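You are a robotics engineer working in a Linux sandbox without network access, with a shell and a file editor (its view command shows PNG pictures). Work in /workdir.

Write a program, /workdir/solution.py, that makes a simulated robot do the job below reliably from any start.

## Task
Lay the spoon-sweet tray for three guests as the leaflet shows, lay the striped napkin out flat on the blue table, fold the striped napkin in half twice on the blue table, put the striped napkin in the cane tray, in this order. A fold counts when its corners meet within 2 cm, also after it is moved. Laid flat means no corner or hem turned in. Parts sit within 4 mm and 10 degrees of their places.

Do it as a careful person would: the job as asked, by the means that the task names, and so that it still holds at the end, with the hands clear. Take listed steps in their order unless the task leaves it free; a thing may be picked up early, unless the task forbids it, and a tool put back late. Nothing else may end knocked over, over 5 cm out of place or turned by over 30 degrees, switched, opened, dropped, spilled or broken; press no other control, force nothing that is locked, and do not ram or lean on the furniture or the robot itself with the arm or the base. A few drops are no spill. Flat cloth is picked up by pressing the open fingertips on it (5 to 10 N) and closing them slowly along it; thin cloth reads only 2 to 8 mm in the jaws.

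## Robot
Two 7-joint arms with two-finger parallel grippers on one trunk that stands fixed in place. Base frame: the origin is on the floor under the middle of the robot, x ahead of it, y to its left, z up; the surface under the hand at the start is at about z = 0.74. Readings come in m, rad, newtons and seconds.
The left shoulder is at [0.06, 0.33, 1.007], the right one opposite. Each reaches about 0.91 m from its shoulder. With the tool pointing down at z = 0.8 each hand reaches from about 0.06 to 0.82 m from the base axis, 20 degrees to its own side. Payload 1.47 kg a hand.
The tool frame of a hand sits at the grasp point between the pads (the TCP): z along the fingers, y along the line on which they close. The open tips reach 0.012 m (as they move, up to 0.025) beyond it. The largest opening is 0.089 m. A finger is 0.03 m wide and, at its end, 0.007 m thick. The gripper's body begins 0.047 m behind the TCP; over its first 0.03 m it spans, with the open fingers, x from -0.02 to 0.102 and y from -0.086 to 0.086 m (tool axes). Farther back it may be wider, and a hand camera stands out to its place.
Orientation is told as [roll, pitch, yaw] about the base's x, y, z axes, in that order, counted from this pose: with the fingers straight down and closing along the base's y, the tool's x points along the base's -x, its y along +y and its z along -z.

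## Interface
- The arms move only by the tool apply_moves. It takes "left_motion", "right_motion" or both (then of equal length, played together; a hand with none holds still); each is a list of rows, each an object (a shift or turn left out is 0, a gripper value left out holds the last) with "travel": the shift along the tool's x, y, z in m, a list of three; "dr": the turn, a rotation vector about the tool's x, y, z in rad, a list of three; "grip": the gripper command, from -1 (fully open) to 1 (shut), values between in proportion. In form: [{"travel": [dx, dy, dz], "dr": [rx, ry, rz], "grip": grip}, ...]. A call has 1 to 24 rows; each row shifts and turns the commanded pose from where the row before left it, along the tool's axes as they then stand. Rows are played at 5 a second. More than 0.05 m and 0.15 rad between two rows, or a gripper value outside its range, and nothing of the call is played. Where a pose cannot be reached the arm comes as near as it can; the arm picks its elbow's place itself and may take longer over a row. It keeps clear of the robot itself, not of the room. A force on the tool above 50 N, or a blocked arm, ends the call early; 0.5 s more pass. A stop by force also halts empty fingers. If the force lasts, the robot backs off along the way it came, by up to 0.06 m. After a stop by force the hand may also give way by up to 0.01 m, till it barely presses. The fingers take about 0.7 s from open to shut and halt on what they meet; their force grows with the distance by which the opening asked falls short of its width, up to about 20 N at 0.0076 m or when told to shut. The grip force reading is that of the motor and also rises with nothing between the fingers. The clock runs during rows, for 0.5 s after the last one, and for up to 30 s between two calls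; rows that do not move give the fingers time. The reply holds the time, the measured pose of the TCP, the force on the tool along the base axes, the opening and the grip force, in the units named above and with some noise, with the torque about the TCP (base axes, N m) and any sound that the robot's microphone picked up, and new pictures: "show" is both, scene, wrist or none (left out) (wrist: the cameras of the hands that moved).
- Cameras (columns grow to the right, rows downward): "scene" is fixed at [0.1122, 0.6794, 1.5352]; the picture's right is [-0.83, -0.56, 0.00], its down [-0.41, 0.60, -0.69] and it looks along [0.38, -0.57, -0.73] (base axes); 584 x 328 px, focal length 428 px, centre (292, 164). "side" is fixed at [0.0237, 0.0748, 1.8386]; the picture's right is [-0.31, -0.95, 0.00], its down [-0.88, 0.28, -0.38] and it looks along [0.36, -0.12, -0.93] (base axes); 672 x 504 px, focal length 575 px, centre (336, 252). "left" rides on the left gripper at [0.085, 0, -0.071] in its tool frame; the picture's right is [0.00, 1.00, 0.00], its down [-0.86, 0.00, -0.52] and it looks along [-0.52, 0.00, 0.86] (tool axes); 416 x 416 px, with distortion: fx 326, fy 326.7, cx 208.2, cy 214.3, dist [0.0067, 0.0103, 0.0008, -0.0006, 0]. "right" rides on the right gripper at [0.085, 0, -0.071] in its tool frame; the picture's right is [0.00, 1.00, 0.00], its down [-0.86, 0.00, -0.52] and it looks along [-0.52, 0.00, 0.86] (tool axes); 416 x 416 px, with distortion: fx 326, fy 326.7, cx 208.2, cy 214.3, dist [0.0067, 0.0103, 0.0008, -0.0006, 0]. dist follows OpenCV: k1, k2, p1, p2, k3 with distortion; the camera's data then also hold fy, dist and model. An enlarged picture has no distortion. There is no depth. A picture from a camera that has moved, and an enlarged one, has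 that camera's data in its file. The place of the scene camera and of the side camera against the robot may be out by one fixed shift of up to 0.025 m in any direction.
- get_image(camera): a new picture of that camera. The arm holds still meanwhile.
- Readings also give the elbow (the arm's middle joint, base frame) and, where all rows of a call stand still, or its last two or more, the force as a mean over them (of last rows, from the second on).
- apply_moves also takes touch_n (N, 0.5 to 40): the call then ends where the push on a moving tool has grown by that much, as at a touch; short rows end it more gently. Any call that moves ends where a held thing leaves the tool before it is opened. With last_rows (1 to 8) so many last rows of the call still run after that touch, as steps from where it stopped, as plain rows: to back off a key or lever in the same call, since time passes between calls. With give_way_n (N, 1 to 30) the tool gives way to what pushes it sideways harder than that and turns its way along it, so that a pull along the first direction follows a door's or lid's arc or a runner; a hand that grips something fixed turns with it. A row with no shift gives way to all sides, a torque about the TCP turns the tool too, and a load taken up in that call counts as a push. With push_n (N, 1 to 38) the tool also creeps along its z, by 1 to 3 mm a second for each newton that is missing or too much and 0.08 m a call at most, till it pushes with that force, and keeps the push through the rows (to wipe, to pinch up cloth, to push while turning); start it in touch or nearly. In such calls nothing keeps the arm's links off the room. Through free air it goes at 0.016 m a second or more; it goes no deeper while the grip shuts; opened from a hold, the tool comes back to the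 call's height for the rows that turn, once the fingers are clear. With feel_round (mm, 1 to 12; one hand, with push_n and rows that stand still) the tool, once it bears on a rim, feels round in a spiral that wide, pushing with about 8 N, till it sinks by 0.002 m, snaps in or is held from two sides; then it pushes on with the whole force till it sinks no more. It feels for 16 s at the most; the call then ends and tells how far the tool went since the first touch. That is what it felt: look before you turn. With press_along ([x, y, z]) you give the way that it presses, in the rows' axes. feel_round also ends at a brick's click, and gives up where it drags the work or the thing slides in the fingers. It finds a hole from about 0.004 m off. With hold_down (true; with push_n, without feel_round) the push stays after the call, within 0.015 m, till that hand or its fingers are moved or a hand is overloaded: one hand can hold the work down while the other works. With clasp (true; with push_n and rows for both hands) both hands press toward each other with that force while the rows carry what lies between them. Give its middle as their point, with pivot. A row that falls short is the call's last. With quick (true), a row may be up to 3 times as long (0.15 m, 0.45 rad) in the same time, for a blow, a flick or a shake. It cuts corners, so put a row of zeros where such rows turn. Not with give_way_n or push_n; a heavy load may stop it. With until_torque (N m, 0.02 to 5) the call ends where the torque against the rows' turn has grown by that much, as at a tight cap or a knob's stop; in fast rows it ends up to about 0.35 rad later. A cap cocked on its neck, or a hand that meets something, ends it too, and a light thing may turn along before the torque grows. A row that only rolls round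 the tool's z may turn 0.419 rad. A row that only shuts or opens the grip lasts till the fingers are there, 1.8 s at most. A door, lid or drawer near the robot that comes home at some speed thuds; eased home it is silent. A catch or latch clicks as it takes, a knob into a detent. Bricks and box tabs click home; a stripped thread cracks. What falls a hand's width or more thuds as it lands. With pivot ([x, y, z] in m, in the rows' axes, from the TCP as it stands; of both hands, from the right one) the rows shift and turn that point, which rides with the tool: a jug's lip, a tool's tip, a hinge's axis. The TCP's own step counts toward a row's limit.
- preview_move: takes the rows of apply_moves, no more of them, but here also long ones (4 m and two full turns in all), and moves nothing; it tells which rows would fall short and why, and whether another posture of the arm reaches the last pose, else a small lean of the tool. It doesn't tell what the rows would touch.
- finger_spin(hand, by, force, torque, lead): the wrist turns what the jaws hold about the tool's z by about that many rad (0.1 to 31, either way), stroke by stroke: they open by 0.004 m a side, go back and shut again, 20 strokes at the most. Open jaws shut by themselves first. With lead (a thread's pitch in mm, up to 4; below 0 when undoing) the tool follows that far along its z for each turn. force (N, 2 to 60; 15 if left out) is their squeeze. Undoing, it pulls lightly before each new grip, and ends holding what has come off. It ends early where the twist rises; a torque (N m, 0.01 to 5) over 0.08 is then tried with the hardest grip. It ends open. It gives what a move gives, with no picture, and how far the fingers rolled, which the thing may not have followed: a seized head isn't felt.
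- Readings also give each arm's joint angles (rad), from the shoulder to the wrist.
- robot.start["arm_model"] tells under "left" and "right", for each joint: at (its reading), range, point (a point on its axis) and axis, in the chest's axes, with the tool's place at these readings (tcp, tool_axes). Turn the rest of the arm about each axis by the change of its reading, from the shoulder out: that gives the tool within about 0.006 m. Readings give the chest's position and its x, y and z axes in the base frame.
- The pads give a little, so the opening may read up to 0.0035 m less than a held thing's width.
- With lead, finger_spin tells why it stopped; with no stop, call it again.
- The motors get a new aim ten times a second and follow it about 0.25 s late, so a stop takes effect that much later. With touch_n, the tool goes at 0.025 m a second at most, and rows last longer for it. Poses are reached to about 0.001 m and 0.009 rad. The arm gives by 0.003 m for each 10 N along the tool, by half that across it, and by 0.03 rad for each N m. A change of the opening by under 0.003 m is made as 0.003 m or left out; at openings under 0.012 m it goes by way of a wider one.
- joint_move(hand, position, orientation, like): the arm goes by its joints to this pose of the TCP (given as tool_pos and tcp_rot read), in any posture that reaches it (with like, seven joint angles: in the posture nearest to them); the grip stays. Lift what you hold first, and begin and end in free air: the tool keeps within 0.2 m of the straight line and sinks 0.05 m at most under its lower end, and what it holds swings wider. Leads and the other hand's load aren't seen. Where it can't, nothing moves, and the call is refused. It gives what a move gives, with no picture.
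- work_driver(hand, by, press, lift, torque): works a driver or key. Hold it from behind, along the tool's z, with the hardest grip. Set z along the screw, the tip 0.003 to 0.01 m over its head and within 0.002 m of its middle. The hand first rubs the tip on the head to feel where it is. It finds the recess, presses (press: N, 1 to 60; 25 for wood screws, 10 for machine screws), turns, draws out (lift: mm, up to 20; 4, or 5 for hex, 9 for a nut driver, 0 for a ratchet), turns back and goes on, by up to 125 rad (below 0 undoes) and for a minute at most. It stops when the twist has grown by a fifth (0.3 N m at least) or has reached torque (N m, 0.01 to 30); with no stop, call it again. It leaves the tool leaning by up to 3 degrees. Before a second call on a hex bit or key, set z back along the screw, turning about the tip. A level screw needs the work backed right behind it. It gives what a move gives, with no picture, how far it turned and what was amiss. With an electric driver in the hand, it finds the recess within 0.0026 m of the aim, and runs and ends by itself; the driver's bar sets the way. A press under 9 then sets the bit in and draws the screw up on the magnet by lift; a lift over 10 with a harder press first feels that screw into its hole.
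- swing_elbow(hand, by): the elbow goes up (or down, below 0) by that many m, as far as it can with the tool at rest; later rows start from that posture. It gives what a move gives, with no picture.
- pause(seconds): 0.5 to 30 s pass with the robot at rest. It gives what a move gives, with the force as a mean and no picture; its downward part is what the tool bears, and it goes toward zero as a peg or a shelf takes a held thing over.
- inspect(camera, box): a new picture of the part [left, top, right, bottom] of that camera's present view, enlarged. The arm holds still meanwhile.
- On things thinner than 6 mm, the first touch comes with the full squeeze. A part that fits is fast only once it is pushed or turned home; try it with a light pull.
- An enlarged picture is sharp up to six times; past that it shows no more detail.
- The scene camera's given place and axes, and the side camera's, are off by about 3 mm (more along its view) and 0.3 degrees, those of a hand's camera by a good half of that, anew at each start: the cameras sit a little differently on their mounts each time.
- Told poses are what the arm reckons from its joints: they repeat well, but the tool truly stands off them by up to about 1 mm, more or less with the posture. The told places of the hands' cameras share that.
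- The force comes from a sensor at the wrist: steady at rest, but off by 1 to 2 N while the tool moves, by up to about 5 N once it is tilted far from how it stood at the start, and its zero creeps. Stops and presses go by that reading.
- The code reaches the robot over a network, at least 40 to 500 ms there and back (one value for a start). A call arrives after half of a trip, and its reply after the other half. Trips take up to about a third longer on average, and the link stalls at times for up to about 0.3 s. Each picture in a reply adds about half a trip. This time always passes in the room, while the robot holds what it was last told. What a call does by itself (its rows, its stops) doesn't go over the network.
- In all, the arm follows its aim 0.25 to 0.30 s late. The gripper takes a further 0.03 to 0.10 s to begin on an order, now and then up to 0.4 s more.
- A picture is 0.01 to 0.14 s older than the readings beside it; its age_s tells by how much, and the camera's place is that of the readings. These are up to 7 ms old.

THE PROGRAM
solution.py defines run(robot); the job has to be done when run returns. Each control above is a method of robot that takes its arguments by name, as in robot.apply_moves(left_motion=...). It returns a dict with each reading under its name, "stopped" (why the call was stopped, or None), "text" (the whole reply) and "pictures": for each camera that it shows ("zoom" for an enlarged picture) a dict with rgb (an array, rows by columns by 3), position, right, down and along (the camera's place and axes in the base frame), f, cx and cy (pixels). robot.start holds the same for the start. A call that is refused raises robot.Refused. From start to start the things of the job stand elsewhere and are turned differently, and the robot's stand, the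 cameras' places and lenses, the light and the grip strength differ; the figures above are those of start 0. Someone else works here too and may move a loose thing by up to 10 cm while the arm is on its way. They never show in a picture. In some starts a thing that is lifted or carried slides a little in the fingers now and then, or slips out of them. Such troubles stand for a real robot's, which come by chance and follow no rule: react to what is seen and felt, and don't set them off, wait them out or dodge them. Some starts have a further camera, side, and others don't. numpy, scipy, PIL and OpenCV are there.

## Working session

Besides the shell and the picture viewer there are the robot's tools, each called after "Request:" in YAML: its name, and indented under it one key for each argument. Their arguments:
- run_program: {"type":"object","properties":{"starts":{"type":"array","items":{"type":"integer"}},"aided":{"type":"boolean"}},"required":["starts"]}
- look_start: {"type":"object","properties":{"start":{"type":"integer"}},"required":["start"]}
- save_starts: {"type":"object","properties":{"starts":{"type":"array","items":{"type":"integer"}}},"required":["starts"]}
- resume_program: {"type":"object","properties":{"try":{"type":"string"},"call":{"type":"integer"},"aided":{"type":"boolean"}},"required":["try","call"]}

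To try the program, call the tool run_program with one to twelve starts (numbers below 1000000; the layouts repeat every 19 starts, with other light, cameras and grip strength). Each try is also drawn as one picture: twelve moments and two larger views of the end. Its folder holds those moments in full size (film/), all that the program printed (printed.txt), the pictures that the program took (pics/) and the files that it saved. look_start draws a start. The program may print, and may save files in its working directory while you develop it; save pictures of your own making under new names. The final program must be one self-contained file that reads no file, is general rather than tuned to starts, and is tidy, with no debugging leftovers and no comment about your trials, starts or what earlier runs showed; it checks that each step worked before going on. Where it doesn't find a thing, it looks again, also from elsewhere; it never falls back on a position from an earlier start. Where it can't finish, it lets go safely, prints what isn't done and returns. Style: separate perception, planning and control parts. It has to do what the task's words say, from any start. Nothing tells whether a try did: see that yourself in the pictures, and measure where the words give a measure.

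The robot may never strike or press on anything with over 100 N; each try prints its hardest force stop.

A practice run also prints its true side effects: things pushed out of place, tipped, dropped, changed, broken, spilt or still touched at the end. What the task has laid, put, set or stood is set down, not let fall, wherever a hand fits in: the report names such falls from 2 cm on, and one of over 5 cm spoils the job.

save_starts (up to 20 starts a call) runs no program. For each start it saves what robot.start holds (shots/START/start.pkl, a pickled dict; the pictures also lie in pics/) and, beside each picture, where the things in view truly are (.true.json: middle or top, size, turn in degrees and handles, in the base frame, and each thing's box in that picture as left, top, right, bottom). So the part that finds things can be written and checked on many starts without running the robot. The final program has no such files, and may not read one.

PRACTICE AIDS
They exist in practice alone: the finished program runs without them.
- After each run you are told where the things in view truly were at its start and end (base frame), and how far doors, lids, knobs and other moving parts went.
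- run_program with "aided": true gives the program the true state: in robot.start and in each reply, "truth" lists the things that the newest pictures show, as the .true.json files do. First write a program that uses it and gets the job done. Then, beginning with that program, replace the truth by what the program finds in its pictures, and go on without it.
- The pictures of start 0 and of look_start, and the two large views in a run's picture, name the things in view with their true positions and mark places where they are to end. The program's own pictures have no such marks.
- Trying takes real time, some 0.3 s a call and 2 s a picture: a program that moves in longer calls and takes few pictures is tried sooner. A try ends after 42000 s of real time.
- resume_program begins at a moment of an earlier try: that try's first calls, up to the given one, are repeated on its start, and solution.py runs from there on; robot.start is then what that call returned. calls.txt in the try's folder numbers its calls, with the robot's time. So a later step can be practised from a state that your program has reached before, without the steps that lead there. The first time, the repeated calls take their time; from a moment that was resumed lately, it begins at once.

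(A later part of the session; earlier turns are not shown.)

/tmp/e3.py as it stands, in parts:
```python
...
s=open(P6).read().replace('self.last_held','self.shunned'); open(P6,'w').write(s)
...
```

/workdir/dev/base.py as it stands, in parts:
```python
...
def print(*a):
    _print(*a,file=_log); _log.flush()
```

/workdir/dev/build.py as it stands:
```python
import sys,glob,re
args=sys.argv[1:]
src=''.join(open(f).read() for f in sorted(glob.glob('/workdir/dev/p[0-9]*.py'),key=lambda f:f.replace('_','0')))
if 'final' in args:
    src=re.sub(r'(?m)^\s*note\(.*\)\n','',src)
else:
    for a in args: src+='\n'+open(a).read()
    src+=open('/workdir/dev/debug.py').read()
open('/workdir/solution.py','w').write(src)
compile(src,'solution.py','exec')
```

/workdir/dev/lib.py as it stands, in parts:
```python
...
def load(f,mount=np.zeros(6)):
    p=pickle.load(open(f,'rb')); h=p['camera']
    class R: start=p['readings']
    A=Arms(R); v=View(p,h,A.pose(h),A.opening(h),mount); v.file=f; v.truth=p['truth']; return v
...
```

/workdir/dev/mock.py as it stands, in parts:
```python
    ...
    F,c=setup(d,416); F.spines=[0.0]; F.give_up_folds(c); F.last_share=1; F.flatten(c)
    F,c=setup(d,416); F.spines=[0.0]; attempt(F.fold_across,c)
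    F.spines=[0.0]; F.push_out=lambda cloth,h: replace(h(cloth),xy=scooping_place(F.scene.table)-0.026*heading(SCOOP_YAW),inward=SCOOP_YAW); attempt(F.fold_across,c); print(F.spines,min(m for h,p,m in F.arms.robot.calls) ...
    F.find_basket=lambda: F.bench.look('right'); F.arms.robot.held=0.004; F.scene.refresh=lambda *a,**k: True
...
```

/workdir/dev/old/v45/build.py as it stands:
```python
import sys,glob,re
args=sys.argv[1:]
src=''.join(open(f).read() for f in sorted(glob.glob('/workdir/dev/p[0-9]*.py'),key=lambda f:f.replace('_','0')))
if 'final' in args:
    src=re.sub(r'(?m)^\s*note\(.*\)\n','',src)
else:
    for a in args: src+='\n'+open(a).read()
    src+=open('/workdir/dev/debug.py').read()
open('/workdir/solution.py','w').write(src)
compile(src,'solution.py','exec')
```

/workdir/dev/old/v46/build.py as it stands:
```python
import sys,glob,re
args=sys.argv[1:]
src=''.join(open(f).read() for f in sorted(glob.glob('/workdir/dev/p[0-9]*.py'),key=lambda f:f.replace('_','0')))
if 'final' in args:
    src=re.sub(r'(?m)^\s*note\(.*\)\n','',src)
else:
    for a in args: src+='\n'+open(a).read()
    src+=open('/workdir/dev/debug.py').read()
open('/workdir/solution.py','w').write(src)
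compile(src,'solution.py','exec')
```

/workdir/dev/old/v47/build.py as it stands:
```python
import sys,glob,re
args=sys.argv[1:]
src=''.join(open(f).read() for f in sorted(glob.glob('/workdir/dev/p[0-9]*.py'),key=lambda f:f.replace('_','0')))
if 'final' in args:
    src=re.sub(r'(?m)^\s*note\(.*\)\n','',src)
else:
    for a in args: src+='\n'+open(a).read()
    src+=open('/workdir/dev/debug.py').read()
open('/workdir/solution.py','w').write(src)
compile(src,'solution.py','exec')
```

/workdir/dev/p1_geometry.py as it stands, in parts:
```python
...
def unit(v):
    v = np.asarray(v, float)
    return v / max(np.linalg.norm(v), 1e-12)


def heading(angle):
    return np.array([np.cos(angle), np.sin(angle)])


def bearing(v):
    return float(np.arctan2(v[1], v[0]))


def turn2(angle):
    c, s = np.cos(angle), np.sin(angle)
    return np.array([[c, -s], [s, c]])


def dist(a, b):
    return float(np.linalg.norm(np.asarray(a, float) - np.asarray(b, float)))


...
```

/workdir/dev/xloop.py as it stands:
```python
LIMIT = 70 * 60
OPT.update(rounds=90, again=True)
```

```bash
cd /workdir/dev; sed -i 's/F.spines=\[0.0\]; attempt(F.fold_across,c)/F.spines=[1.57]; attempt(F.fold_across,c)/; s/^    F.spines=\[0.0\]; F.push_out/    F.spines=[1.57]; F.push_out/' mock.py; OMP_NUM_THREADS=1 python3 mock.py 2>&1 | grep -v -E '^(EDGE|PINCH|TUG|SPAN|WIPE|OVERH)' | uniq | tail -22
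```

```text
TURN right 3.0 0.033321800729836586
FLIP Line(middle=array([ 0.4384, -0.2224]), yaw=0.5, span=0.256551148888087, height=0.008, tilt=0.0) 0.018921663603978643
FOLD Line(middle=array([ 0.4817, -0.0951]), yaw=-0.013296667170142662, span=0.2597060738183669, height=0.17261836571009004, tilt=0.0) Line(middle=array([ 0.5136, -0.17  ]), yaw=0.0, span=0.2567060738183669, height=0.008, tilt=-0.5) 0.014360744147183913
[0.0]
TURN right -2.647341117856929 -0.44881030969439806
fold_across Setback it does not lie ready at the table's edge
SCOOP 2.0
[-1.1207963267948966, 3.5915926535897933] 0.01994511144681821
SCOOP 4.0
STOW <lib.Pose object at 0x7f5dd1ae5240> -0.044015253300348056
SNAP stowed 18 None
stow Setback it does not lie folded in the cane tray
SCOOP 0.0
stow Setback the jaws missed it
RIM 0.004 [0.05 0.05]
SITE [ 0.488 -0.096] -1.1102230246251565e-16
ok
```

```bash
cd /workdir/dev; python3 build.py xloop.py xv.py; df -h /workdir | tail -1
```

```text
/dev/vda        252G   14G   68G  17% /
```

Request:
run_program:
  starts: [311,312,316,319,337,321,328,332,334,324,326,322]
  aided: true

```text
start 311: the program ran to its end; ended at 1542 s after 782 calls; force stops 0; side effects: none; picture: runs/072_start311/film.png
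truly, at the start (base frame, m): serving tray middle [0.59, 0.126, 0.761], turned -176.0 degrees; guest glass middle [0.709, 0.383, 0.778], turned 109.0 degrees; sweet dish middle [0.377, 0.187, 0.756], turned -134.0 degrees; sweet fork middle [0.383, 0.074, 0.8], turned -92.0 degrees; guest glass middle [0.629, 0.423, 0.778], turned 74.0 degrees; sweet dish middle [0.421, 0.289, 0.756], turned -155.0 degrees; sweet fork middle [0.382, 0.05, 0.8], turned -92.0 degrees; guest glass middle [0.513, 0.368, 0.778], turned 163.0 degrees; sweet dish middle [0.415, 0.507, 0.756], turned -98.0 degrees; sweet fork middle [0.387, 0.026, 0.8], turned -92.0 degrees; fig sweet jar middle [0.395, -0.078, 0.774], turned 94.0 degrees; striped napkin middle [0.574, -0.196, 0.755], its own corners [[0.484, -0.122, 0.743], [0.498, -0.165, 0.741], [0.663, -0.242, 0.741], [0.672, -0.146, 0.741]], 31% lying open; blue table top [0.705, 0.0, 0.74], turned 90.0 degrees; cane tray top [0.516, -0.434, 0.745], turned 68.0 degrees; fork block middle [0.385, 0.05, 0.757], turned -92.0 degrees; cane tray middle [0.516, -0.434, 0.751], turned -112.0 degrees
truly, at the end (base frame, m): serving tray middle [0.59, 0.126, 0.761], turned -176.0 degrees; guest glass middle [0.632, 0.092, 0.786], turned 85.0 degrees; sweet dish middle [0.562, 0.157, 0.764], turned -144.0 degrees; sweet fork middle [0.488, 0.151, 0.808], turned -176.0 degrees; guest glass middle [0.697, 0.097, 0.786], turned 43.0 degrees; sweet dish middle [0.627, 0.162, 0.764], turned 175.0 degrees; sweet fork middle [0.512, 0.157, 0.808], turned 4.0 degrees; guest glass middle [0.567, 0.087, 0.786], turned 131.0 degrees; sweet dish middle [0.692, 0.167, 0.764], turned -159.0 degrees; sweet fork middle [0.464, 0.155, 0.808], turned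 4.0 degrees; fig sweet jar middle [0.492, 0.081, 0.782], turned 125.0 degrees; striped napkin middle [0.52, -0.121, 0.748], its own corners [[0.608, -0.229, 0.741], [0.6, -0.223, 0.746], [0.393, -0.12, 0.743], [0.406, -0.119, 0.741]], 34% lying open; blue table top [0.705, 0.0, 0.74], turned 90.0 degrees; cane tray top [0.517, -0.435, 0.745], turned 69.0 degrees
Not done: the napkin is not laid flat, folded and stowed (time).

start 312: the program ran to its end; ended at 1310 s after 658 calls; force stops 0; side effects: none; picture: runs/072_start312/film.png
truly, at the start (base frame, m): serving tray middle [0.651, 0.208, 0.761], turned 82.0 degrees; guest glass middle [0.498, 0.275, 0.778], turned -64.0 degrees; sweet dish middle [0.383, 0.398, 0.756], turned -40.0 degrees; sweet fork middle [0.391, 0.26, 0.8], turned -105.0 degrees; guest glass middle [0.53, 0.426, 0.778], turned 120.0 degrees; sweet dish middle [0.522, 0.55, 0.756], turned -108.0 degrees; sweet fork middle [0.385, 0.236, 0.8], turned -105.0 degrees; guest glass middle [0.625, 0.441, 0.778], turned -11.0 degrees; sweet dish middle [0.485, 0.098, 0.756], turned -71.0 degrees; sweet fork middle [0.384, 0.212, 0.8], turned -105.0 degrees; fig sweet jar middle [0.729, 0.46, 0.774], turned -23.0 degrees; striped napkin middle [0.568, -0.094, 0.754], its own corners [[0.496, 0.002, 0.741], [0.505, -0.051, 0.741], [0.653, -0.157, 0.741], [0.675, -0.054, 0.741]], 32% lying open; blue table top [0.705, 0.1, 0.74], turned 90.0 degrees; cane tray top [0.46, -0.329, 0.745], turned 80.0 degrees; fork block middle [0.388, 0.236, 0.757], turned -105.0 degrees; cane tray middle [0.46, -0.329, 0.751], turned -100.0 degrees
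truly, at the end (base frame, m): serving tray middle [0.651, 0.208, 0.761], turned 82.0 degrees; guest glass middle [0.618, 0.237, 0.786], turned -112.0 degrees; sweet dish middle [0.678, 0.165, 0.764], turned -107.0 degrees; sweet fork middle [0.698, 0.302, 0.808], turned -98.0 degrees; guest glass middle [0.602, 0.109, 0.786], turned 41.0 degrees; sweet dish middle [0.671, 0.099, 0.764], turned 169.0 degrees; sweet fork middle [0.701, 0.326, 0.808], turned 82.0 degrees; guest glass middle [0.609, 0.173, 0.786], turned -88.0 degrees; sweet dish middle [0.688, 0.228, 0.764], turned -100.0 degrees; sweet fork middle [0.695, 0.278, 0.808], turned 82.0 degrees; fig sweet jar middle [0.629, 0.314, 0.782], turned -36.0 degrees; striped napkin middle [0.492, -0.084, 0.751], its own corners [[0.572, -0.189, 0.741], [0.556, -0.166, 0.752], [0.38, -0.074, 0.741], [0.398, -0.082, 0.741]], 32% lying open; blue table top [0.705, 0.1, 0.74], turned 90.0 degrees; cane tray top [0.461, -0.329, 0.745], turned 80.0 degrees
Not done: the napkin is not laid flat, folded and stowed (time).

start 316: the program ran to its end; ended at 1167 s after 560 calls; force stops 0; side effects: none; picture: runs/072_start316/film.png
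truly, at the start (base frame, m): serving tray middle [0.576, 0.188, 0.761], turned -91.0 degrees; guest glass middle [0.485, 0.5, 0.778], turned 63.0 degrees; sweet dish middle [0.655, 0.618, 0.756], turned 164.0 degrees; sweet fork middle [0.331, 0.151, 0.8], turned -97.0 degrees; guest glass middle [0.347, 0.513, 0.778], turned -124.0 degrees; sweet dish middle [0.445, 0.378, 0.756], turned -93.0 degrees; guest glass middle [0.449, 0.246, 0.778], turned 61.0 degrees; sweet dish middle [0.355, 0.366, 0.756], turned 163.0 degrees; fig sweet jar middle [0.441, 0.144, 0.774], turned -108.0 degrees; striped napkin middle [0.508, -0.041, 0.756], its own corners [[0.399, 0.0, 0.741], [0.44, -0.036, 0.741], [0.592, -0.049, 0.741], [0.527, 0.047, 0.769]], 33% lying open; blue table top [0.655, 0.1, 0.74], turned 90.0 degrees; cane tray top [0.416, -0.315, 0.745], turned 100.0 degrees; fork block middle [0.331, 0.127, 0.757], turned -97.0 degrees; cane tray middle [0.416, -0.315, 0.751], turned -80.0 degrees
truly, at the end (base frame, m): serving tray middle [0.576, 0.188, 0.761], turned -92.0 degrees; guest glass middle [0.612, 0.227, 0.786], turned -18.0 degrees; sweet dish middle [0.545, 0.293, 0.764], turned 87.0 degrees; sweet fork middle [0.539, 0.089, 0.808], turned 88.0 degrees; guest glass middle [0.613, 0.291, 0.786], turned 147.0 degrees; sweet dish middle [0.541, 0.164, 0.764], turned -148.0 degrees; sweet fork middle [0.538, 0.066, 0.808], turned -92.0 degrees; guest glass middle [0.611, 0.162, 0.786], turned 25.0 degrees; sweet dish middle [0.542, 0.229, 0.764], turned 107.0 degrees; sweet fork middle [0.54, 0.114, 0.808], turned -92.0 degrees; fig sweet jar middle [0.609, 0.087, 0.782], turned -136.0 degrees; striped napkin middle [0.479, -0.142, 0.745], its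 own corners [[0.307, -0.057, 0.741], [0.401, -0.221, 0.743], [0.63, -0.263, 0.741], [0.573, 0.0, 0.743]], 71% lying open; blue table top [0.655, 0.1, 0.74], turned 90.0 degrees; cane tray top [0.417, -0.315, 0.745], turned 99.0 degrees
Not done: the napkin is not laid flat, folded and stowed (time).

start 319: the program ran to its end; ended at 2215 s after 1303 calls; force stops 0; side effects: none; picture: runs/072_start319/film.png
truly, at the start (base frame, m): serving tray middle [0.658, 0.056, 0.761], turned -92.0 degrees; guest glass middle [0.807, 0.348, 0.778], turned -80.0 degrees; sweet dish middle [0.54, 0.336, 0.756], turned 100.0 degrees; sweet fork middle [0.41, 0.04, 0.8], turned -93.0 degrees; guest glass middle [0.536, 0.435, 0.778], turned 32.0 degrees; sweet dish middle [0.484, 0.044, 0.756], turned 100.0 degrees; sweet fork middle [0.408, 0.016, 0.8], turned -93.0 degrees; guest glass middle [0.484, 0.209, 0.778], turned -150.0 degrees; sweet dish middle [0.387, 0.223, 0.756], turned 50.0 degrees; sweet fork middle [0.413, -0.008, 0.8], turned -93.0 degrees; fig sweet jar middle [0.619, 0.304, 0.774], turned 93.0 degrees; striped napkin middle [0.548, -0.224, 0.755], its own corners [[0.434, -0.187, 0.741], [0.478, -0.226, 0.741], [0.643, -0.229, 0.741], [0.606, -0.13, 0.741]], 31% lying open; blue table top [0.705, -0.05, 0.74], turned 90.0 degrees; cane tray top [0.56, -0.462, 0.745], turned 94.0 degrees; fork block middle [0.411, 0.016, 0.757], turned -93.0 degrees
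truly, at the end (base frame, m): serving tray middle [0.658, 0.056, 0.761], turned -92.0 degrees; guest glass middle [0.695, 0.096, 0.786], turned -180.0 degrees; sweet dish middle [0.626, 0.099, 0.764], turned 49.0 degrees; sweet fork middle [0.622, -0.042, 0.808], turned -92.0 degrees; guest glass middle [0.697, 0.161, 0.786], turned -40.0 degrees; sweet dish middle [0.625, 0.034, 0.764], turned 82.0 degrees; sweet fork middle [0.617, -0.018, 0.808], turned -92.0 degrees; guest glass middle [0.694, 0.031, 0.786], turned -84.0 degrees; sweet dish middle [0.627, 0.164, 0.764], turned 20.0 degrees; sweet fork middle [0.615, -0.066, 0.808], turned 88.0 degrees; fig sweet jar middle [0.69, -0.044, 0.782], turned 31.0 degrees; striped napkin middle [0.538, -0.305, 0.751], its own corners [[0.585, -0.268, 0.741], [0.674, -0.226, 0.747], [0.484, -0.308, 0.741], [0.441, -0.291, 0.74]], 44% lying open; blue table top [0.705, -0.05, 0.74], turned 90.0 degrees; cane tray top [0.561, -0.463, 0.745], turned 93.0 degrees
Not done: the napkin is not laid flat, folded and stowed (time).

start 337: the program ran to its end; ended at 2182 s after 1386 calls; force stops 0; side effects: none; picture: runs/072_start337/film.png
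truly, at the start (base frame, m): serving tray middle [0.49, 0.22, 0.761], turned -82.0 degrees; guest glass middle [0.333, 0.264, 0.778], turned 159.0 degrees; sweet dish middle [0.371, 0.656, 0.756], turned -76.0 degrees; sweet fork middle [0.226, 0.169, 0.8], turned -67.0 degrees; guest glass middle [0.384, 0.422, 0.778], turned -19.0 degrees; sweet dish middle [0.293, 0.362, 0.756], turned 50.0 degrees; sweet fork middle [0.235, 0.147, 0.8], turned -67.0 degrees; guest glass middle [0.479, 0.513, 0.778], turned -142.0 degrees; sweet dish middle [0.255, 0.276, 0.756], turned -90.0 degrees; sweet fork middle [0.25, 0.127, 0.8], turned -67.0 degrees; fig sweet jar middle [0.352, 0.046, 0.774], turned 79.0 degrees; striped napkin middle [0.408, -0.039, 0.755], its own corners [[0.292, -0.006, 0.747], [0.336, -0.038, 0.741], [0.518, -0.048, 0.741], [0.461, 0.059, 0.741]], 33% lying open; blue table top [0.555, 0.1, 0.74], turned 90.0 degrees; cane tray top [0.318, -0.269, 0.745], turned 84.0 degrees; cane tray middle [0.318, -0.269, 0.751], turned -96.0 degrees; leaflet middle [0.757, 0.227, 0.873], turned -100.0 degrees
truly, at the end (base frame, m): serving tray middle [0.486, 0.22, 0.761], turned -81.0 degrees; guest glass middle [0.527, 0.201, 0.786], turned 140.0 degrees; sweet dish middle [0.435, 0.32, 0.764], turned -163.0 degrees; guest glass middle [0.516, 0.27, 0.789], turned -106.0 degrees; sweet dish middle [0.446, 0.255, 0.764], turned -80.0 degrees; guest glass middle [0.519, 0.326, 0.778], turned 135.0 degrees; sweet dish middle [0.457, 0.189, 0.764], turned 64.0 degrees; sweet fork middle [0.25, 0.127, 0.8], turned -67.0 degrees; fig sweet jar middle [0.539, 0.128, 0.782], turned 98.0 degrees; striped napkin middle [0.408, -0.039, 0.755], its own corners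 [[0.292, -0.006, 0.747], [0.336, -0.038, 0.741], [0.518, -0.048, 0.741], [0.461, 0.059, 0.741]], 33% lying open; blue table top [0.555, 0.1, 0.74], turned 90.0 degrees; cane tray top [0.318, -0.269, 0.745], turned 84.0 degrees
Not done: the tray is not laid, and the napkin is not laid flat, folded and stowed (a glass is not in its pocket: the fingers met something).

start 321: the program ran to its end; ended at 1144 s after 564 calls; force stops 0; side effects: none; picture: runs/072_start321/film.png
truly, at the start (base frame, m): serving tray middle [0.507, 0.156, 0.761], turned -95.0 degrees; guest glass middle [0.638, 0.519, 0.778], turned -131.0 degrees; sweet dish middle [0.284, 0.322, 0.756], turned -142.0 degrees; sweet fork middle [0.256, 0.06, 0.8], turned -107.0 degrees; guest glass middle [0.552, 0.442, 0.778], turned 3.0 degrees; sweet dish middle [0.427, 0.437, 0.756], turned -121.0 degrees; sweet fork middle [0.249, 0.037, 0.8], turned -107.0 degrees; guest glass middle [0.383, 0.543, 0.778], turned 5.0 degrees; sweet dish middle [0.269, 0.227, 0.756], turned 175.0 degrees; sweet fork middle [0.247, 0.013, 0.8], turned -107.0 degrees; fig sweet jar middle [0.368, 0.13, 0.774], turned 1.0 degrees; striped napkin middle [0.403, -0.171, 0.755], its own corners [[0.322, -0.084, 0.741], [0.347, -0.137, 0.741], [0.49, -0.233, 0.741], [0.5, -0.122, 0.741]], 31% lying open; blue table top [0.555, 0.0, 0.74], turned 90.0 degrees; cane tray top [0.397, -0.445, 0.745], turned 77.0 degrees; fork block middle [0.251, 0.036, 0.757], turned -107.0 degrees; cane tray middle [0.397, -0.445, 0.751], turned -103.0 degrees
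truly, at the end (base frame, m): serving tray middle [0.507, 0.156, 0.761], turned -95.0 degrees; guest glass middle [0.547, 0.192, 0.786], turned 144.0 degrees; sweet dish middle [0.476, 0.2, 0.764], turned -167.0 degrees; sweet fork middle [0.464, 0.06, 0.808], turned 85.0 degrees; guest glass middle [0.542, 0.128, 0.786], turned -63.0 degrees; sweet dish middle [0.483, 0.263, 0.764], turned 170.0 degrees; sweet fork middle [0.462, 0.037, 0.808], turned -95.0 degrees; guest glass middle [0.553, 0.257, 0.786], turned -96.0 degrees; sweet dish middle [0.471, 0.135, 0.764], turned 150.0 degrees; sweet fork middle [0.467, 0.085, 0.808], turned -95.0 degrees; fig sweet jar middle [0.534, 0.053, 0.782], turned 6.0 degrees; striped napkin middle [0.474, -0.216, 0.747], its own corners [[0.376, -0.328, 0.759], [0.415, -0.195, 0.741], [0.567, -0.105, 0.757], [0.516, -0.157, 0.744]], 33% lying open; blue table top [0.555, 0.0, 0.74], turned 90.0 degrees; cane tray top [0.395, -0.445, 0.745], turned 76.0 degrees; cane tray middle [0.395, -0.445, 0.751], turned -104.0 degrees
Not done: the napkin is not laid flat, folded and stowed (time).

start 328: the program ran to its end; ended at 1263 s after 656 calls; force stops 0; side effects: none; picture: runs/072_start328/film.png
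truly, at the start (base frame, m): serving tray middle [0.5, 0.162, 0.761], turned -88.0 degrees; guest glass middle [0.548, 0.363, 0.778], turned 13.0 degrees; sweet dish middle [0.247, 0.571, 0.756], turned -149.0 degrees; sweet fork middle [0.229, 0.097, 0.8], turned -84.0 degrees; guest glass middle [0.446, 0.391, 0.778], turned -71.0 degrees; sweet dish middle [0.266, 0.238, 0.756], turned 27.0 degrees; sweet fork middle [0.232, 0.073, 0.8], turned -84.0 degrees; guest glass middle [0.665, 0.523, 0.778], turned -148.0 degrees; sweet dish middle [0.356, 0.393, 0.756], turned -42.0 degrees; sweet fork middle [0.239, 0.05, 0.8], turned -84.0 degrees; fig sweet jar middle [0.368, 0.093, 0.774], turned 10.0 degrees; striped napkin middle [0.443, -0.072, 0.755], its own corners [[0.349, -0.006, 0.741], [0.369, -0.031, 0.741], [0.537, -0.113, 0.741], [0.535, -0.006, 0.741]], 31% lying open; blue table top [0.555, 0.05, 0.74], turned 90.0 degrees; fork block middle [0.234, 0.074, 0.757], turned -84.0 degrees; cane tray middle [0.367, -0.377, 0.751], turned -69.0 degrees; leaflet middle [0.787, 0.086, 0.873], turned -90.0 degrees
truly, at the end (base frame, m): serving tray middle [0.5, 0.162, 0.761], turned -88.0 degrees; guest glass middle [0.537, 0.137, 0.786], turned -37.0 degrees; sweet dish middle [0.464, 0.264, 0.764], turned 112.0 degrees; sweet fork middle [0.469, 0.085, 0.808], turned 92.0 degrees; guest glass middle [0.534, 0.202, 0.786], turned -140.0 degrees; sweet dish middle [0.467, 0.136, 0.764], turned 8.0 degrees; sweet fork middle [0.47, 0.038, 0.808], turned -88.0 degrees; guest glass middle [0.533, 0.268, 0.786], turned 134.0 degrees; sweet dish middle [0.465, 0.199, 0.764], turned -100.0 degrees; sweet fork middle [0.469, 0.062, 0.808], turned -88.0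 degrees; fig sweet jar middle [0.54, 0.063, 0.782], turned 21.0 degrees; striped napkin middle [0.4, -0.181, 0.747], its own corners [[0.508, -0.331, 0.745], [0.511, -0.076, 0.758], [0.275, -0.131, 0.742], [0.294, -0.28, 0.74]], 69% lying open; blue table top [0.555, 0.05, 0.74], turned 90.0 degrees; cane tray top [0.364, -0.375, 0.745], turned 111.0 degrees; cane tray middle [0.364, -0.375, 0.751], turned -69.0 degrees
Not done: the napkin is not laid flat, folded and stowed (time).

start 332: the program ran to its end; ended at 1217 s after 664 calls; force stops 0; side effects: none; picture: runs/072_start332/film.png
truly, at the start (base frame, m): serving tray middle [0.475, 0.11, 0.761], turned 83.0 degrees; guest glass middle [0.462, 0.503, 0.778], turned -168.0 degrees; sweet dish middle [0.505, 0.406, 0.756], turned -30.0 degrees; sweet fork middle [0.335, 0.031, 0.8], turned -97.0 degrees; guest glass middle [0.293, 0.155, 0.778], turned 68.0 degrees; sweet dish middle [0.29, 0.471, 0.756], turned 27.0 degrees; sweet fork middle [0.333, 0.007, 0.8], turned -97.0 degrees; guest glass middle [0.613, 0.295, 0.778], turned -95.0 degrees; sweet dish middle [0.257, 0.045, 0.756], turned -92.0 degrees; sweet fork middle [0.335, -0.017, 0.8], turned -97.0 degrees; fig sweet jar middle [0.344, 0.361, 0.774], turned -122.0 degrees; striped napkin middle [0.466, -0.163, 0.755], its own corners [[0.364, -0.108, 0.741], [0.402, -0.15, 0.741], [0.569, -0.194, 0.741], [0.53, -0.083, 0.741]], 31% lying open; blue table top [0.555, 0.0, 0.74], turned 90.0 degrees; cane tray top [0.455, -0.472, 0.745], turned 126.0 degrees; cane tray middle [0.455, -0.472, 0.751], turned -54.0 degrees; leaflet middle [0.767, 0.158, 0.873], turned -94.0 degrees
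truly, at the end (base frame, m): serving tray middle [0.475, 0.11, 0.761], turned 83.0 degrees; guest glass middle [0.427, 0.01, 0.786], turned 101.0 degrees; sweet dish middle [0.505, 0.065, 0.764], turned -101.0 degrees; sweet fork middle [0.525, 0.204, 0.808], turned 83.0 degrees; guest glass middle [0.442, 0.139, 0.786], turned 51.0 degrees; sweet dish middle [0.497, 0.0, 0.764], turned -59.0 degrees; sweet fork middle [0.522, 0.18, 0.808], turned -97.0 degrees; guest glass middle [0.435, 0.074, 0.786], turned -157.0 degrees; sweet dish middle [0.512, 0.132, 0.764], turned -74.0 degrees; sweet fork middle [0.527, 0.229, 0.808], turned -97.0 degrees; fig sweet jar middle [0.451, 0.213, 0.782], turned -144.0 degrees; striped napkin middle [0.421, -0.26, 0.745], its own corners [[0.352, -0.421, 0.754], [0.265, -0.218, 0.741], [0.485, -0.144, 0.741], [0.588, -0.309, 0.75]], 75% lying open; blue table top [0.555, 0.0, 0.74], turned 90.0 degrees; cane tray top [0.451, -0.473, 0.745], turned 126.0 degrees; cane tray middle [0.451, -0.473, 0.751], turned -54.0 degrees
Not done: the napkin is not laid flat, folded and stowed (time).

start 334: the program ran to its end; ended at 1276 s after 626 calls; force stops 0; side effects: none; picture: runs/072_start334/film.png
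truly, at the start (base frame, m): serving tray middle [0.482, 0.072, 0.761], turned 94.0 degrees; guest glass middle [0.336, 0.218, 0.778], turned 171.0 degrees; sweet dish middle [0.223, 0.32, 0.756], turned 101.0 degrees; sweet fork middle [0.287, -0.017, 0.8], turned -121.0 degrees; guest glass middle [0.441, 0.291, 0.778], turned -178.0 degrees; sweet dish middle [0.2, 0.152, 0.756], turned 153.0 degrees; sweet fork middle [0.275, -0.037, 0.8], turned -121.0 degrees; guest glass middle [0.612, 0.31, 0.778], turned 138.0 degrees; sweet dish middle [0.249, -0.154, 0.756], turned 73.0 degrees; sweet fork middle [0.267, -0.061, 0.8], turned -121.0 degrees; fig sweet jar middle [0.335, 0.07, 0.774], turned -103.0 degrees; striped napkin middle [0.431, -0.24, 0.755], its own corners [[0.339, -0.176, 0.741], [0.362, -0.22, 0.741], [0.525, -0.277, 0.741], [0.466, -0.127, 0.741]], 35% lying open; blue table top [0.555, -0.1, 0.74], turned 90.0 degrees; cane tray top [0.342, -0.549, 0.745], turned 101.0 degrees; fork block middle [0.277, -0.039, 0.757], turned -121.0 degrees; leaflet middle [0.734, 0.01, 0.873], turned -100.0 degrees
truly, at the end (base frame, m): serving tray middle [0.482, 0.072, 0.761], turned 94.0 degrees; guest glass middle [0.445, 0.096, 0.786], turned 149.0 degrees; sweet dish middle [0.523, -0.03, 0.764], turned 154.0 degrees; sweet fork middle [0.514, 0.173, 0.808], turned 94.0 degrees; guest glass middle [0.45, 0.031, 0.786], turned 130.0 degrees; sweet dish middle [0.515, 0.1, 0.764], turned 137.0 degrees; sweet fork middle [0.515, 0.149, 0.808], turned -86.0 degrees; sweet dish middle [0.52, 0.034, 0.764], turned 97.0 degrees; sweet fork middle [0.512, 0.197, 0.808], turned -86.0 degrees; fig sweet jar middle [0.441, 0.17, 0.782], turned -79.0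 degrees; striped napkin middle [0.425, -0.27, 0.744], its own corners [[0.342, -0.433, 0.741], [0.597, -0.355, 0.743], [0.397, -0.177, 0.741], [0.273, -0.174, 0.741]], 79% lying open; blue table top [0.555, -0.1, 0.74], turned 90.0 degrees; cane tray top [0.34, -0.551, 0.745], turned 101.0 degrees; cane tray middle [0.34, -0.551, 0.751], turned -79.0 degrees
Not done: the napkin is not laid flat, folded and stowed (time).

start 324: the program ran to its end; ended at 1281 s after 606 calls; force stops 0; side effects: none; picture: runs/072_start324/film.png
truly, at the start (base frame, m): serving tray middle [0.639, 0.168, 0.761], turned -98.0 degrees; guest glass middle [0.553, 0.379, 0.778], turned 1.0 degrees; sweet dish middle [0.465, 0.143, 0.756], turned -66.0 degrees; sweet fork middle [0.371, 0.148, 0.8], turned -94.0 degrees; guest glass middle [0.655, 0.409, 0.778], turned 173.0 degrees; sweet dish middle [0.732, 0.514, 0.756], turned -83.0 degrees; sweet fork middle [0.369, 0.124, 0.8], turned -94.0 degrees; guest glass middle [0.408, 0.442, 0.778], turned 123.0 degrees; sweet dish middle [0.44, 0.342, 0.756], turned 71.0 degrees; sweet fork middle [0.373, 0.099, 0.8], turned -94.0 degrees; fig sweet jar middle [0.42, -0.049, 0.774], turned -66.0 degrees; striped napkin middle [0.553, -0.135, 0.755], its own corners [[0.462, -0.07, 0.741], [0.481, -0.1, 0.741], [0.651, -0.175, 0.741], [0.624, -0.059, 0.741]], 31% lying open; blue table top [0.705, 0.05, 0.74], turned 90.0 degrees; cane tray top [0.606, -0.383, 0.745], turned 85.0 degrees; fork block middle [0.372, 0.123, 0.757], turned -94.0 degrees; cane tray middle [0.606, -0.383, 0.751], turned -95.0 degrees
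truly, at the end (base frame, m): serving tray middle [0.639, 0.168, 0.761], turned -98.0 degrees; guest glass middle [0.671, 0.139, 0.786], turned -57.0 degrees; sweet dish middle [0.603, 0.148, 0.764], turned -99.0 degrees; sweet fork middle [0.592, 0.074, 0.808], turned 82.0 degrees; guest glass middle [0.68, 0.203, 0.786], turned 95.0 degrees; sweet dish middle [0.622, 0.276, 0.764], turned -57.0 degrees; sweet fork middle [0.588, 0.051, 0.808], turned -98.0 degrees; guest glass middle [0.689, 0.266, 0.786], turned 156.0 degrees; sweet dish middle [0.613, 0.212, 0.764], turned 13.0 degrees; sweet fork middle [0.595, 0.099, 0.808], turned -98.0 degrees; fig sweet jar middle [0.662, 0.064, 0.782], turned -44.0 degrees; striped napkin middle [0.475, -0.11, 0.753], its own corners [[0.593, -0.109, 0.741], [0.416, -0.196, 0.741], [0.409, -0.181, 0.742], [0.593, -0.077, 0.741]], 30% lying open; blue table top [0.705, 0.05, 0.74], turned 90.0 degrees; cane tray top [0.605, -0.384, 0.745], turned 84.0 degrees
Not done: the napkin is not laid flat, folded and stowed (time).

start 326: the program ran to its end; ended at 1449 s after 693 calls; force stops 0; side effects: none; picture: runs/072_start326/film.png
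truly, at the start (base frame, m): serving tray middle [0.547, 0.307, 0.761], turned 179.0 degrees; guest glass middle [0.61, 0.614, 0.778], turned 96.0 degrees; sweet dish middle [0.35, 0.435, 0.756], turned -75.0 degrees; sweet fork middle [0.354, 0.165, 0.8], turned -88.0 degrees; guest glass middle [0.473, 0.483, 0.778], turned -132.0 degrees; sweet dish middle [0.442, 0.066, 0.756], turned 164.0 degrees; sweet fork middle [0.355, 0.141, 0.8], turned -88.0 degrees; guest glass middle [0.467, 0.592, 0.778], turned 16.0 degrees; sweet dish middle [0.344, 0.267, 0.756], turned 86.0 degrees; sweet fork middle [0.362, 0.117, 0.8], turned -88.0 degrees; fig sweet jar middle [0.541, 0.13, 0.774], turned 20.0 degrees; striped napkin middle [0.555, -0.143, 0.757], its own corners [[0.453, -0.093, 0.741], [0.492, -0.126, 0.74], [0.652, -0.17, 0.741], [0.611, -0.056, 0.744]], 31% lying open; blue table top [0.655, 0.05, 0.74], turned 90.0 degrees; cane tray top [0.518, -0.403, 0.745], turned 58.0 degrees; fork block middle [0.358, 0.141, 0.757], turned -88.0 degrees
truly, at the end (base frame, m): serving tray middle [0.547, 0.307, 0.761], turned 179.0 degrees; guest glass middle [0.652, 0.268, 0.786], turned 65.0 degrees; sweet dish middle [0.588, 0.339, 0.764], turned -61.0 degrees; sweet fork middle [0.425, 0.347, 0.808], turned 179.0 degrees; guest glass middle [0.522, 0.27, 0.786], turned -158.0 degrees; sweet dish middle [0.651, 0.338, 0.764], turned -124.0 degrees; sweet fork middle [0.473, 0.346, 0.808], turned -1.0 degrees; guest glass middle [0.587, 0.269, 0.786], turned -26.0 degrees; sweet dish middle [0.523, 0.34, 0.764], turned 143.0 degrees; sweet fork middle [0.448, 0.346, 0.808], turned -1.0 degrees; fig sweet jar middle [0.446, 0.271, 0.782], turned 39.0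 degrees; striped napkin middle [0.443, -0.023, 0.748], its own corners [[0.467, -0.091, 0.749], [0.464, -0.071, 0.748], [0.483, -0.102, 0.745], [0.485, -0.087, 0.746]], 21% lying open; blue table top [0.655, 0.05, 0.74], turned 90.0 degrees; cane tray top [0.519, -0.403, 0.745], turned 58.0 degrees
Not done: the napkin is not laid flat, folded and stowed (time).

start 322: the program ran to its end; ended at 1421 s after 665 calls; force stops 0; side effects: none; picture: runs/072_start322/film.png
truly, at the start (base frame, m): serving tray middle [0.61, 0.044, 0.761], turned -83.0 degrees; guest glass middle [0.68, 0.445, 0.778], turned -64.0 degrees; sweet dish middle [0.379, 0.39, 0.756], turned -71.0 degrees; sweet fork middle [0.32, 0.073, 0.8], turned -84.0 degrees; guest glass middle [0.56, 0.486, 0.778], turned 107.0 degrees; sweet dish middle [0.408, 0.141, 0.756], turned -152.0 degrees; sweet fork middle [0.323, 0.049, 0.8], turned -84.0 degrees; guest glass middle [0.659, 0.363, 0.778], turned 64.0 degrees; sweet dish middle [0.45, 0.236, 0.756], turned -89.0 degrees; sweet fork middle [0.33, 0.026, 0.8], turned -84.0 degrees; fig sweet jar middle [0.553, 0.373, 0.774], turned 169.0 degrees; striped napkin middle [0.572, -0.213, 0.755], its own corners [[0.482, -0.139, 0.743], [0.51, -0.182, 0.741], [0.656, -0.252, 0.741], [0.622, -0.133, 0.741]], 30% lying open; blue table top [0.655, -0.05, 0.74], turned 90.0 degrees; cane tray top [0.582, -0.518, 0.745], turned 118.0 degrees; fork block middle [0.325, 0.049, 0.757], turned -84.0 degrees
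truly, at the end (base frame, m): serving tray middle [0.61, 0.044, 0.761], turned -83.0 degrees; guest glass middle [0.634, 0.151, 0.786], turned -77.0 degrees; sweet dish middle [0.565, 0.144, 0.764], turned -123.0 degrees; sweet fork middle [0.584, -0.031, 0.808], turned 97.0 degrees; guest glass middle [0.642, 0.087, 0.786], turned 39.0 degrees; sweet dish middle [0.579, 0.015, 0.764], turned -169.0 degrees; guest glass middle [0.649, 0.023, 0.786], turned 75.0 degrees; sweet dish middle [0.571, 0.078, 0.764], turned -118.0 degrees; sweet fork middle [0.588, -0.059, 0.808], turned -83.0 degrees; fig sweet jar middle [0.658, -0.052, 0.782], turned 76.0 degrees; striped napkin middle [0.47, -0.293, 0.749], its own corners [[0.554, -0.416, 0.745], [0.519, -0.21, 0.754], [0.532, -0.23, 0.742], [0.44, -0.414, 0.741]], 39% lying open; blue table top [0.655, -0.05, 0.74], turned 90.0 degrees; cane tray top [0.583, -0.514, 0.745], turned 119.0 degrees
Not done: the napkin is not laid flat, folded and stowed (time).
```

```bash
cd /workdir/runs; cat > ../dev/s.py <<'EOF'
# compact story of each run: s.py 'NNN*' [all]
import sys,glob,re
for d in sorted(glob.glob('/workdir/runs/'+sys.argv[1])):
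    out=[]; n=t=0; folded=False
    for l in open(d+'/log.txt'):
        l=l.rstrip(); m=re.match(r'  #(\d+) (?:t\d+/(\d+))?',l)
        if m:
            n=int(m[1]); t=int(m[2] or t); continue
        w=l.split()
        if l.startswith('SNAP view'):
            m=re.search(r'share (\S+) box \[(.*?)\] d (-?\d+)(?: T \S+ \[(.*?)\] z \[(.*?)\])?',l); D=sorted(map(int,m[4].split(','))) if m[4] else None
            if folded: out.append('[%s:%s d%s %s]'%(w[2],'x'.join(m[2].split()),m[3],'' if not D else 'E%d'%D[-1] if D[-1]<100 else 'e%d,%d'%(D[0],D[1])))
            else: out.append(m[1][1:] if float(m[1])<0.94 else '%s(d%s)'%(m[1].lstrip('0'),m[3]))
        elif w[0] in('TUG','SPAN','WIPE','FLIP'): out.append({'TUG':'t','SPAN':'S','WIPE':'w','FLIP':'FLIP'}[w[0]]); folded=False
        elif w[0]=='TURN': out.append('>' if float(w[-1])>-0.005 else '>NO')
        elif w[0]=='FOLD': out.append('\n   FOLD#%d@%dm'%(n,t/60)); folded=True
        elif w[0]=='SCOOP': out.append('sc'+w[1])
        elif w[0]=='STOW': out.append('STOW%.0f'%(1000*float(w[-1])))
        elif l.startswith('SNAP laid'): out.append(' '.join(w[1:-1]))
        elif w[0] in('SETBACK','TROUBLE','Traceback'): out.append('<#%d %s>'%(n,l[:45] if w[0]!='SETBACK' else l[8:40]))
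        elif l.startswith(('ALL DONE','NAPKIN DONE','TRAY DONE')): out.append('%s-DONE#%d@%dm'%(w[0],n,t/60)); folded=False
    print(d[-3:],'L%d'%(int(d.split('start')[1])%19),' '.join(out))
EOF
python3 ../dev/s.py '072*' | cut -c1-1500
```

```text
311 L7 <#52 the jaws missed it> TRAY-DONE#423@18m .33 t .36 S .38 > .37 t .40 t .49 S .59 S .65 S .95(d13) S 1.02(d7) S 1.03(d5) 
   FOLD#672@63m [690:142x283 d6 e7,12] > [700:142x280 d14 e7,10] sc2.1 [711:143x147 d4 E20] > [721:143x145 d12 E27] [734:142x146 d12 E27] sc3.1 STOW18 laid True 748 E21 ALL-DONE#748@78m <#781 TROUBLE time>
312 L8 TRAY-DONE#319@14m .34 t .46 S .81 S 1.01(d14) w 1.02(d6) 
   FOLD#402@25m [418:142x282 d5 e7,8] > [428:141x279 d39 e9,9] sc1.9 [439:145x149 d6 E41] > [449:144x145 d11 E44] [462:144x145 d11 E44] sc3.7 STOW37 laid True 476 E42 ALL-DONE#476@41m .33 S .77 S 1.02(d10) w 1.02(d4) 
   FOLD#550@57m [566:141x283 d3 e11,16] > [576:141x279 d42 e12,15] sc1.9 [587:147x147 d8 E17] > [597:142x147 d12 E22] [610:141x147 d11 E22] sc3.1 STOW37 laid True 624 E15 ALL-DONE#624@72m <#657 TROUBLE time>
316 L12 <#46 the jaws missed it> TRAY-DONE#319@14m .35 t .44 S .96(d8) S 1.03(d4) 
   FOLD#394@26m [414:140x281 d4 e5,8] > [424:140x280 d41 e4,12] sc2.4 [435:143x145 d4 E12] > [445:142x144 d11 E20] sc3.3 STOW33 laid True 459 E15 ALL-DONE#459@41m .23 t .25 t .37 S .50 S .88 S <#559 TROUBLE time>
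319 L15 <#241 it does not go in> <#252 the jaws missed it> <#280 it is not where it was> <#483 it does not go in> <#535 it does not sit in it> <#557 it does not sit in it> <#573 it does not sit in it> <#914 it is not where it was> TRAY-DONE#1232@60m .33 t .35 t .34 <#1278 the jaws missed it> .33 t <#1302 TROUBLE time>
321 L17 TRAY-DONE#317@14m .33 t .33 t .28 t .55 S .77 S 1.01(d10) w 1.01(d6) 
   FOLD#413@34m [433:140x284 d6 e7,25] > [444:140x283 d21 e6,24] sc2.5 [455:142x144 d3 E25] > [466:141x142 d13 E23] sc3.2 STOW56 laid True 480 E24 ALL-DONE#480@51m .32 S .34 S .39 t .36 <#551 the jaws missed it> <#563 TROUBLE time>
322 L18 <#117 it slipped in the fingers> TRAY-DONE#424@21m .32 t .44 S .82 S .93 S 1.00(d9) w 1.01(d4) 
   FOLD#525@39m [541:138x276 d4 e2,5] > [550:139x277 d15 e5,13] sc2.4 [561:139x142 d4 E29] > [571:141x142 d8 E32] > [580:140x141 d12 E33] [593:140x141 d11 E33] sc3.3 STOW81 laid True 607 E27 ALL-DONE#607@57m .20 t .21 t <#664 TROUBLE time>
324 L1 TRAY-DONE#323@15m .33 t .37 S .53 S .78 S 1.01(d6) S .95(d9) S 1.00(d10) w 1.03(d6) 
   FOLD#463@42m [480:142x281 d4 e6,7] > [490:141x279 d33 e5,9] > [501:141x278 d29 e5,10] sc2.4 [512:145x146 d6 E19] > [522:144x145 d13 E23] [535:144x145 d13 E23] sc3.2 STOW38 laid True 549 E21 ALL-DONE#549@59m .23 t <#582 the jaws missed it> .24 t <#605 TROUBLE time>
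326 L3 <#186 it does not sit in it> TRAY-DONE#369@17m .33 t .47 S .72 S 1.02(d10) w 1.03(d10) S 1.04(d8) w 1.04(d8) FLIP .63 S 1.00(d8) S .41 S .54 S .95(d10) w 1.00(d7) w 1.00(d5) 
   FOLD#582@56m [600:140x283 d4 e11,22] > [610:140x281 d21 e11,19] sc2.5 [621:142x144 d3 E43] > [632:141x142 d12 E40] [645:141x142 d11 E40] sc3.6 STOW67 laid True 659 E37 ALL-DONE#659@74m <#692 TROUBLE time>
328 L5 TRAY-DONE#399@17m .34 t .46 S .97(d6) S 1.02(d6) S 1.05(d4) 
   FOLD#481@32m [501:141x282 d10 e11,28] > [512:140x283 d21 e11,27] sc2.9 [522:144x145 d5 E17] > [533:144x146 d16 E18] sc3.5 STOW88 laid True 547 E21 ALL-DONE#547@48m .31 t .34 > .34 S .37 t <#608 the jaws missed it> .37 S .56 S <#655 TROUBLE time>
332 L9 TRAY-DONE#403@17m .33 t .35 S .48 S .52 > .51 S .54 S .54 t <#521 the jaws missed it> .53 > .54 <#545 the jaws missed it> .54 S .43 S .51 S .69 S .69 > .67 S <#663 TROUBLE time>
334 L11 TRAY-DONE#394@19m .37 t .45 S .82 > .71 S 1.00(d7) w .99(d6) S 1.03(d3) 
   FOLD#498@37m [515:141x281 d4 e3,9] > [526:141x280 d16 e4,17] sc2.3 [537:141x145 d2 E19] > [547:141x145 d12 E27] sc3.2 STOW81 laid True 561 E17 ALL-DONE#561@54m .28 t .30 t .42 S <#625 TROUBLE time>
337 L14 <#87 the jaws missed it> <#277 it does not go in> <#376 it slipped in the fingers> <#522 it does not sit in it> <#544 it does not sit in it> <#566 it does not sit in it> <#687 it slipped in the fingers> <#739 it is not where it was> <#792 it is not where it was> <#929 it does not go in> <#982 it is not where it was> <#1035 it is not where it was> <#1278 it is not to be seen> <#1286 the jaws missed it> <#1339 it is not where it was> <#1345 the fingers met something> <#1354 the fingers met something> <#1360 the fingers met something> <#1367 the fingers met something> <#1372 the fingers met something> <#1378 the fingers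 met something> <#1385 the fingers met something>
```

```bash
cd /workdir/dev; cat > t91.py <<'EOF'
# corners through the folds, in the cloth's own frame: a = beyond the end/open edge of fold 2, b = beyond the open side of fold 1, z
import sys,glob,re,pickle
from lib import *
from t5 import scene_of
for d in sorted(glob.glob('/workdir/runs/'+sys.argv[1])):
    on=False; rows=[]
    for l in open(d+'/log.txt'):
        w=l.split()
        if w[0]=='FOLD': on=True; ref=None; print(d[-3:])
        if w[0] in('TUG','SPAN','ALL'): on=False
        if on and w[0]=='SNAP' and w[1] in('view','laid'):
            n=int(w[2] if w[1]=='view' else w[3]); p=pickle.load(open(f'{d}/c{n:03d}.pkl','rb')); t=[t for t in p['truth'] if t['name']=='striped napkin']
            if not t: continue
            C=np.array(t[0]['own_corners']); c=np.array(t[0]['centre']); E=max(dist(u,v) for u in C for v in C)
            if E>0.1:
                k=np.argsort(-(C[:,:2]@heading(0.9))); far,near=k[:2],k[2:]
                if ref is None: order=[*far[np.argsort(C[far,2])],*near[np.argsort(-C[near,2])]]; ref=1
                A=unit((C[far].mean(0)-C[near].mean(0))[:2]); Bv=turn2(np.pi/2)@A
                R=np.c_[np.abs((C-c)[:,:2]@A)-0.135,(C-c)[:,:2]@Bv-0.0675,C[:,2]-0.74]
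            else:
                m=C[order[0]]; yaw=bearing((m-c)[:2])-np.pi/4
                R=np.c_[(C-m)[:,:2]@turn2(yaw),C[:,2]-0.74]
            print('  %4d'%n,*['%4.0f%4.0f%4.0f|'%tuple(1000*r) for r in R[order]],'E%.0f'%(1000*E) if E<0.1 else '')
EOF
OMP_NUM_THREADS=1 python3 t91.py '072*'
```

```text
311
   690    4  -6   1|   -0  -8   7|   -7  -7  10|    5  -6   9| 
   700    2  -5   1|   -1  -7   7|   -6  -6   4|    4  -5   2| 
   711    0   0   1|   -3  -1   6|  -18   0  10|   -6   1  14| E20
   721    0   0 -14|    1   3   1|  -15   4   9|   -2   5  13| E27
   734    0   0 -14|    1   3   1|  -15   4   9|   -2   5  13| E27
   748    0   0   6|   -2  -2  10|  -19   2  15|   -7   2  19| E21
312
   418    2  -6   1|    0  -5   8|   -2  -6   1|    6  -5   1| 
   428    2  -8   1|   -1  -7   9|   -9  -9 -16|   -0  -6 -16| 
   439    0   0   1|   -2   2   9|  -36  -9  20|  -15   5  19| E41
   449    0   0 -11|    0   4  -1|  -32  -6  18|  -11   7  13| E44
   462    0   0 -11|    0   4  -1|  -32  -6  18|  -11   7  13| E44
   476    0   0   8|   -5   5  14|  -41  -7  17|  -19   8  19| E42
312
   566    3  -1   4|   -9  -8  11|    5  -6  11|    3  -2   1| 
   576    2  -2   4|  -10  -8  11|    5  -7   8|    2  -4  -3| 
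   587    0   0   4|   -8  -5   7|  -11  -3   6|  -16  -0   9| E17
   597    0   0  -6|   -9  -5   5|  -11  -2   3|  -17   1   8| E22
   610    0   0  -6|   -9  -5   5|  -11  -2   3|  -17   1   8| E22
   624    0   0  12|   -5  -2  12|   -9   1  10|  -15   2  13| E15
316
   414    7  -4   1|    2  -3   1|   -1  -3   9|    1  -3   1| 
   424    6  -5   1|    2  -3   1|   -2  -3  -1|   -1  -6 -13| 
   435    0   0   1|   -5   2   1|  -12   3   2|  -11   2   6| E12
   445    0   0 -13|   -4   2 -13|  -10   3  -2|  -10   3   4| E20
   459    0   0   6|   -5   3   6|  -13   3   7|  -14   3  11| E15
321
   433    7  -8   1|   -0  -8   2|  -15 -17   2|    2   0   1| 
   444    6  -8   1|   -1  -9   2|  -17 -16  -2|   -3  -2 -15| 
   455    0   0   1|   -6  -1   2|  -23  -7   6|    1  -2   8| E25
   466    0   0  -5|   -7   1  -1|  -21  -5   4|    1  -1   5| E23
   480    0   0   6|   -6   2   7|  -22  -6  11|   -0  -2  13| E24
322
   541    4  -3   1|    1  -7   3|    2  -6   3|    2  -5   1| 
   550    4  -5   1|    2  -9   3|   -5  -4 -17|  -14  -9 -26| 
   561    0   0   1|   -2  -4   3|   -5   0   7|  -22 -11  16| E29
   571    0   0  -5|   -1  -3   1|   -5   1   7|  -22 -10  16| E32
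   580    0   0  -9|   -0  -2  -1|   -3   2   5|  -20 -10  15| E33
   593    0   0  -9|   -0  -2  -1|   -3   2   5|  -20 -10  15| E33
   607    0   0   6|   -1  -2   9|   -6   1  11|  -21 -11  20| E27
324
   480    3  -4   1|   -3  -3   2|   -1  -3   5|    5  -3   1| 
   490    1  -3   1|   -4  -2   3|   -3  -2  -4|    2  -3 -12| 
   501   -2  -3   1|   -6  -2   3|   -3  -3   0|    2  -2  -8| 
   512    0   0   1|   -6  -1   1|  -18   2   6|  -17   4  10| E19
   522    0   0 -14|   -3   1 -12|  -13   5   0|  -13   7   3| E23
   535    0   0 -14|   -3   1 -12|  -13   5   0|  -13   7   3| E23
   549    0   0   6|   -5   3   6|  -20   2  10|  -20   2  14| E21
326
   600    8 -10   2|   -2  -7   5|  -16 -14   4|    4  -3   3| 
   610    6  -8   2|   -4  -6   5|  -14 -12  -1|    3  -2  -4| 
   621    0   0   1|  -10   3   5|  -40 -15   4|   -0  -1   9| E43
   632    0   0 -11|   -6   4   2|  -32 -11  10|    3   1   5| E40
   645    0   0 -11|   -6   4   2|  -32 -11  10|    3   1   5| E40
   659    0   0   7|   -8   4  11|  -35 -13  11|   -1   0  12| E37
328
   501    3  -7   1|    4 -13  10|   -0 -22  11|  -10   2   1| 
   512    3  -8   1|    4 -13  10|   -0 -20   0|  -12  -1 -14| 
   522    0   0   1|    2  -7   8|    3 -15   8|    6  -2  10| E17
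   533    0   0  -8|    4  -5   1|    4 -12   4|    6   1   2| E18
   547    0   0   6|    1  -5  10|    4 -19  14|    5  -4  11| E21
334
   515    4  -4   1|    1  -5   2|   -0  -2   8|    3  -6   1| 
   526    5  -5   1|    2  -6   2|   -2  -2  -7|   -7  -9 -22| 
   537    0   0   1|   -2  -1   2|  -11  -0   2|  -12  -2  15| E19
   547    0   0 -15|    1   0  -7|   -7   2  -2|   -7  -1  11| E27
   561    0   0   6|    0   0   7|  -11   2   7|  -13  -3  17| E17
```

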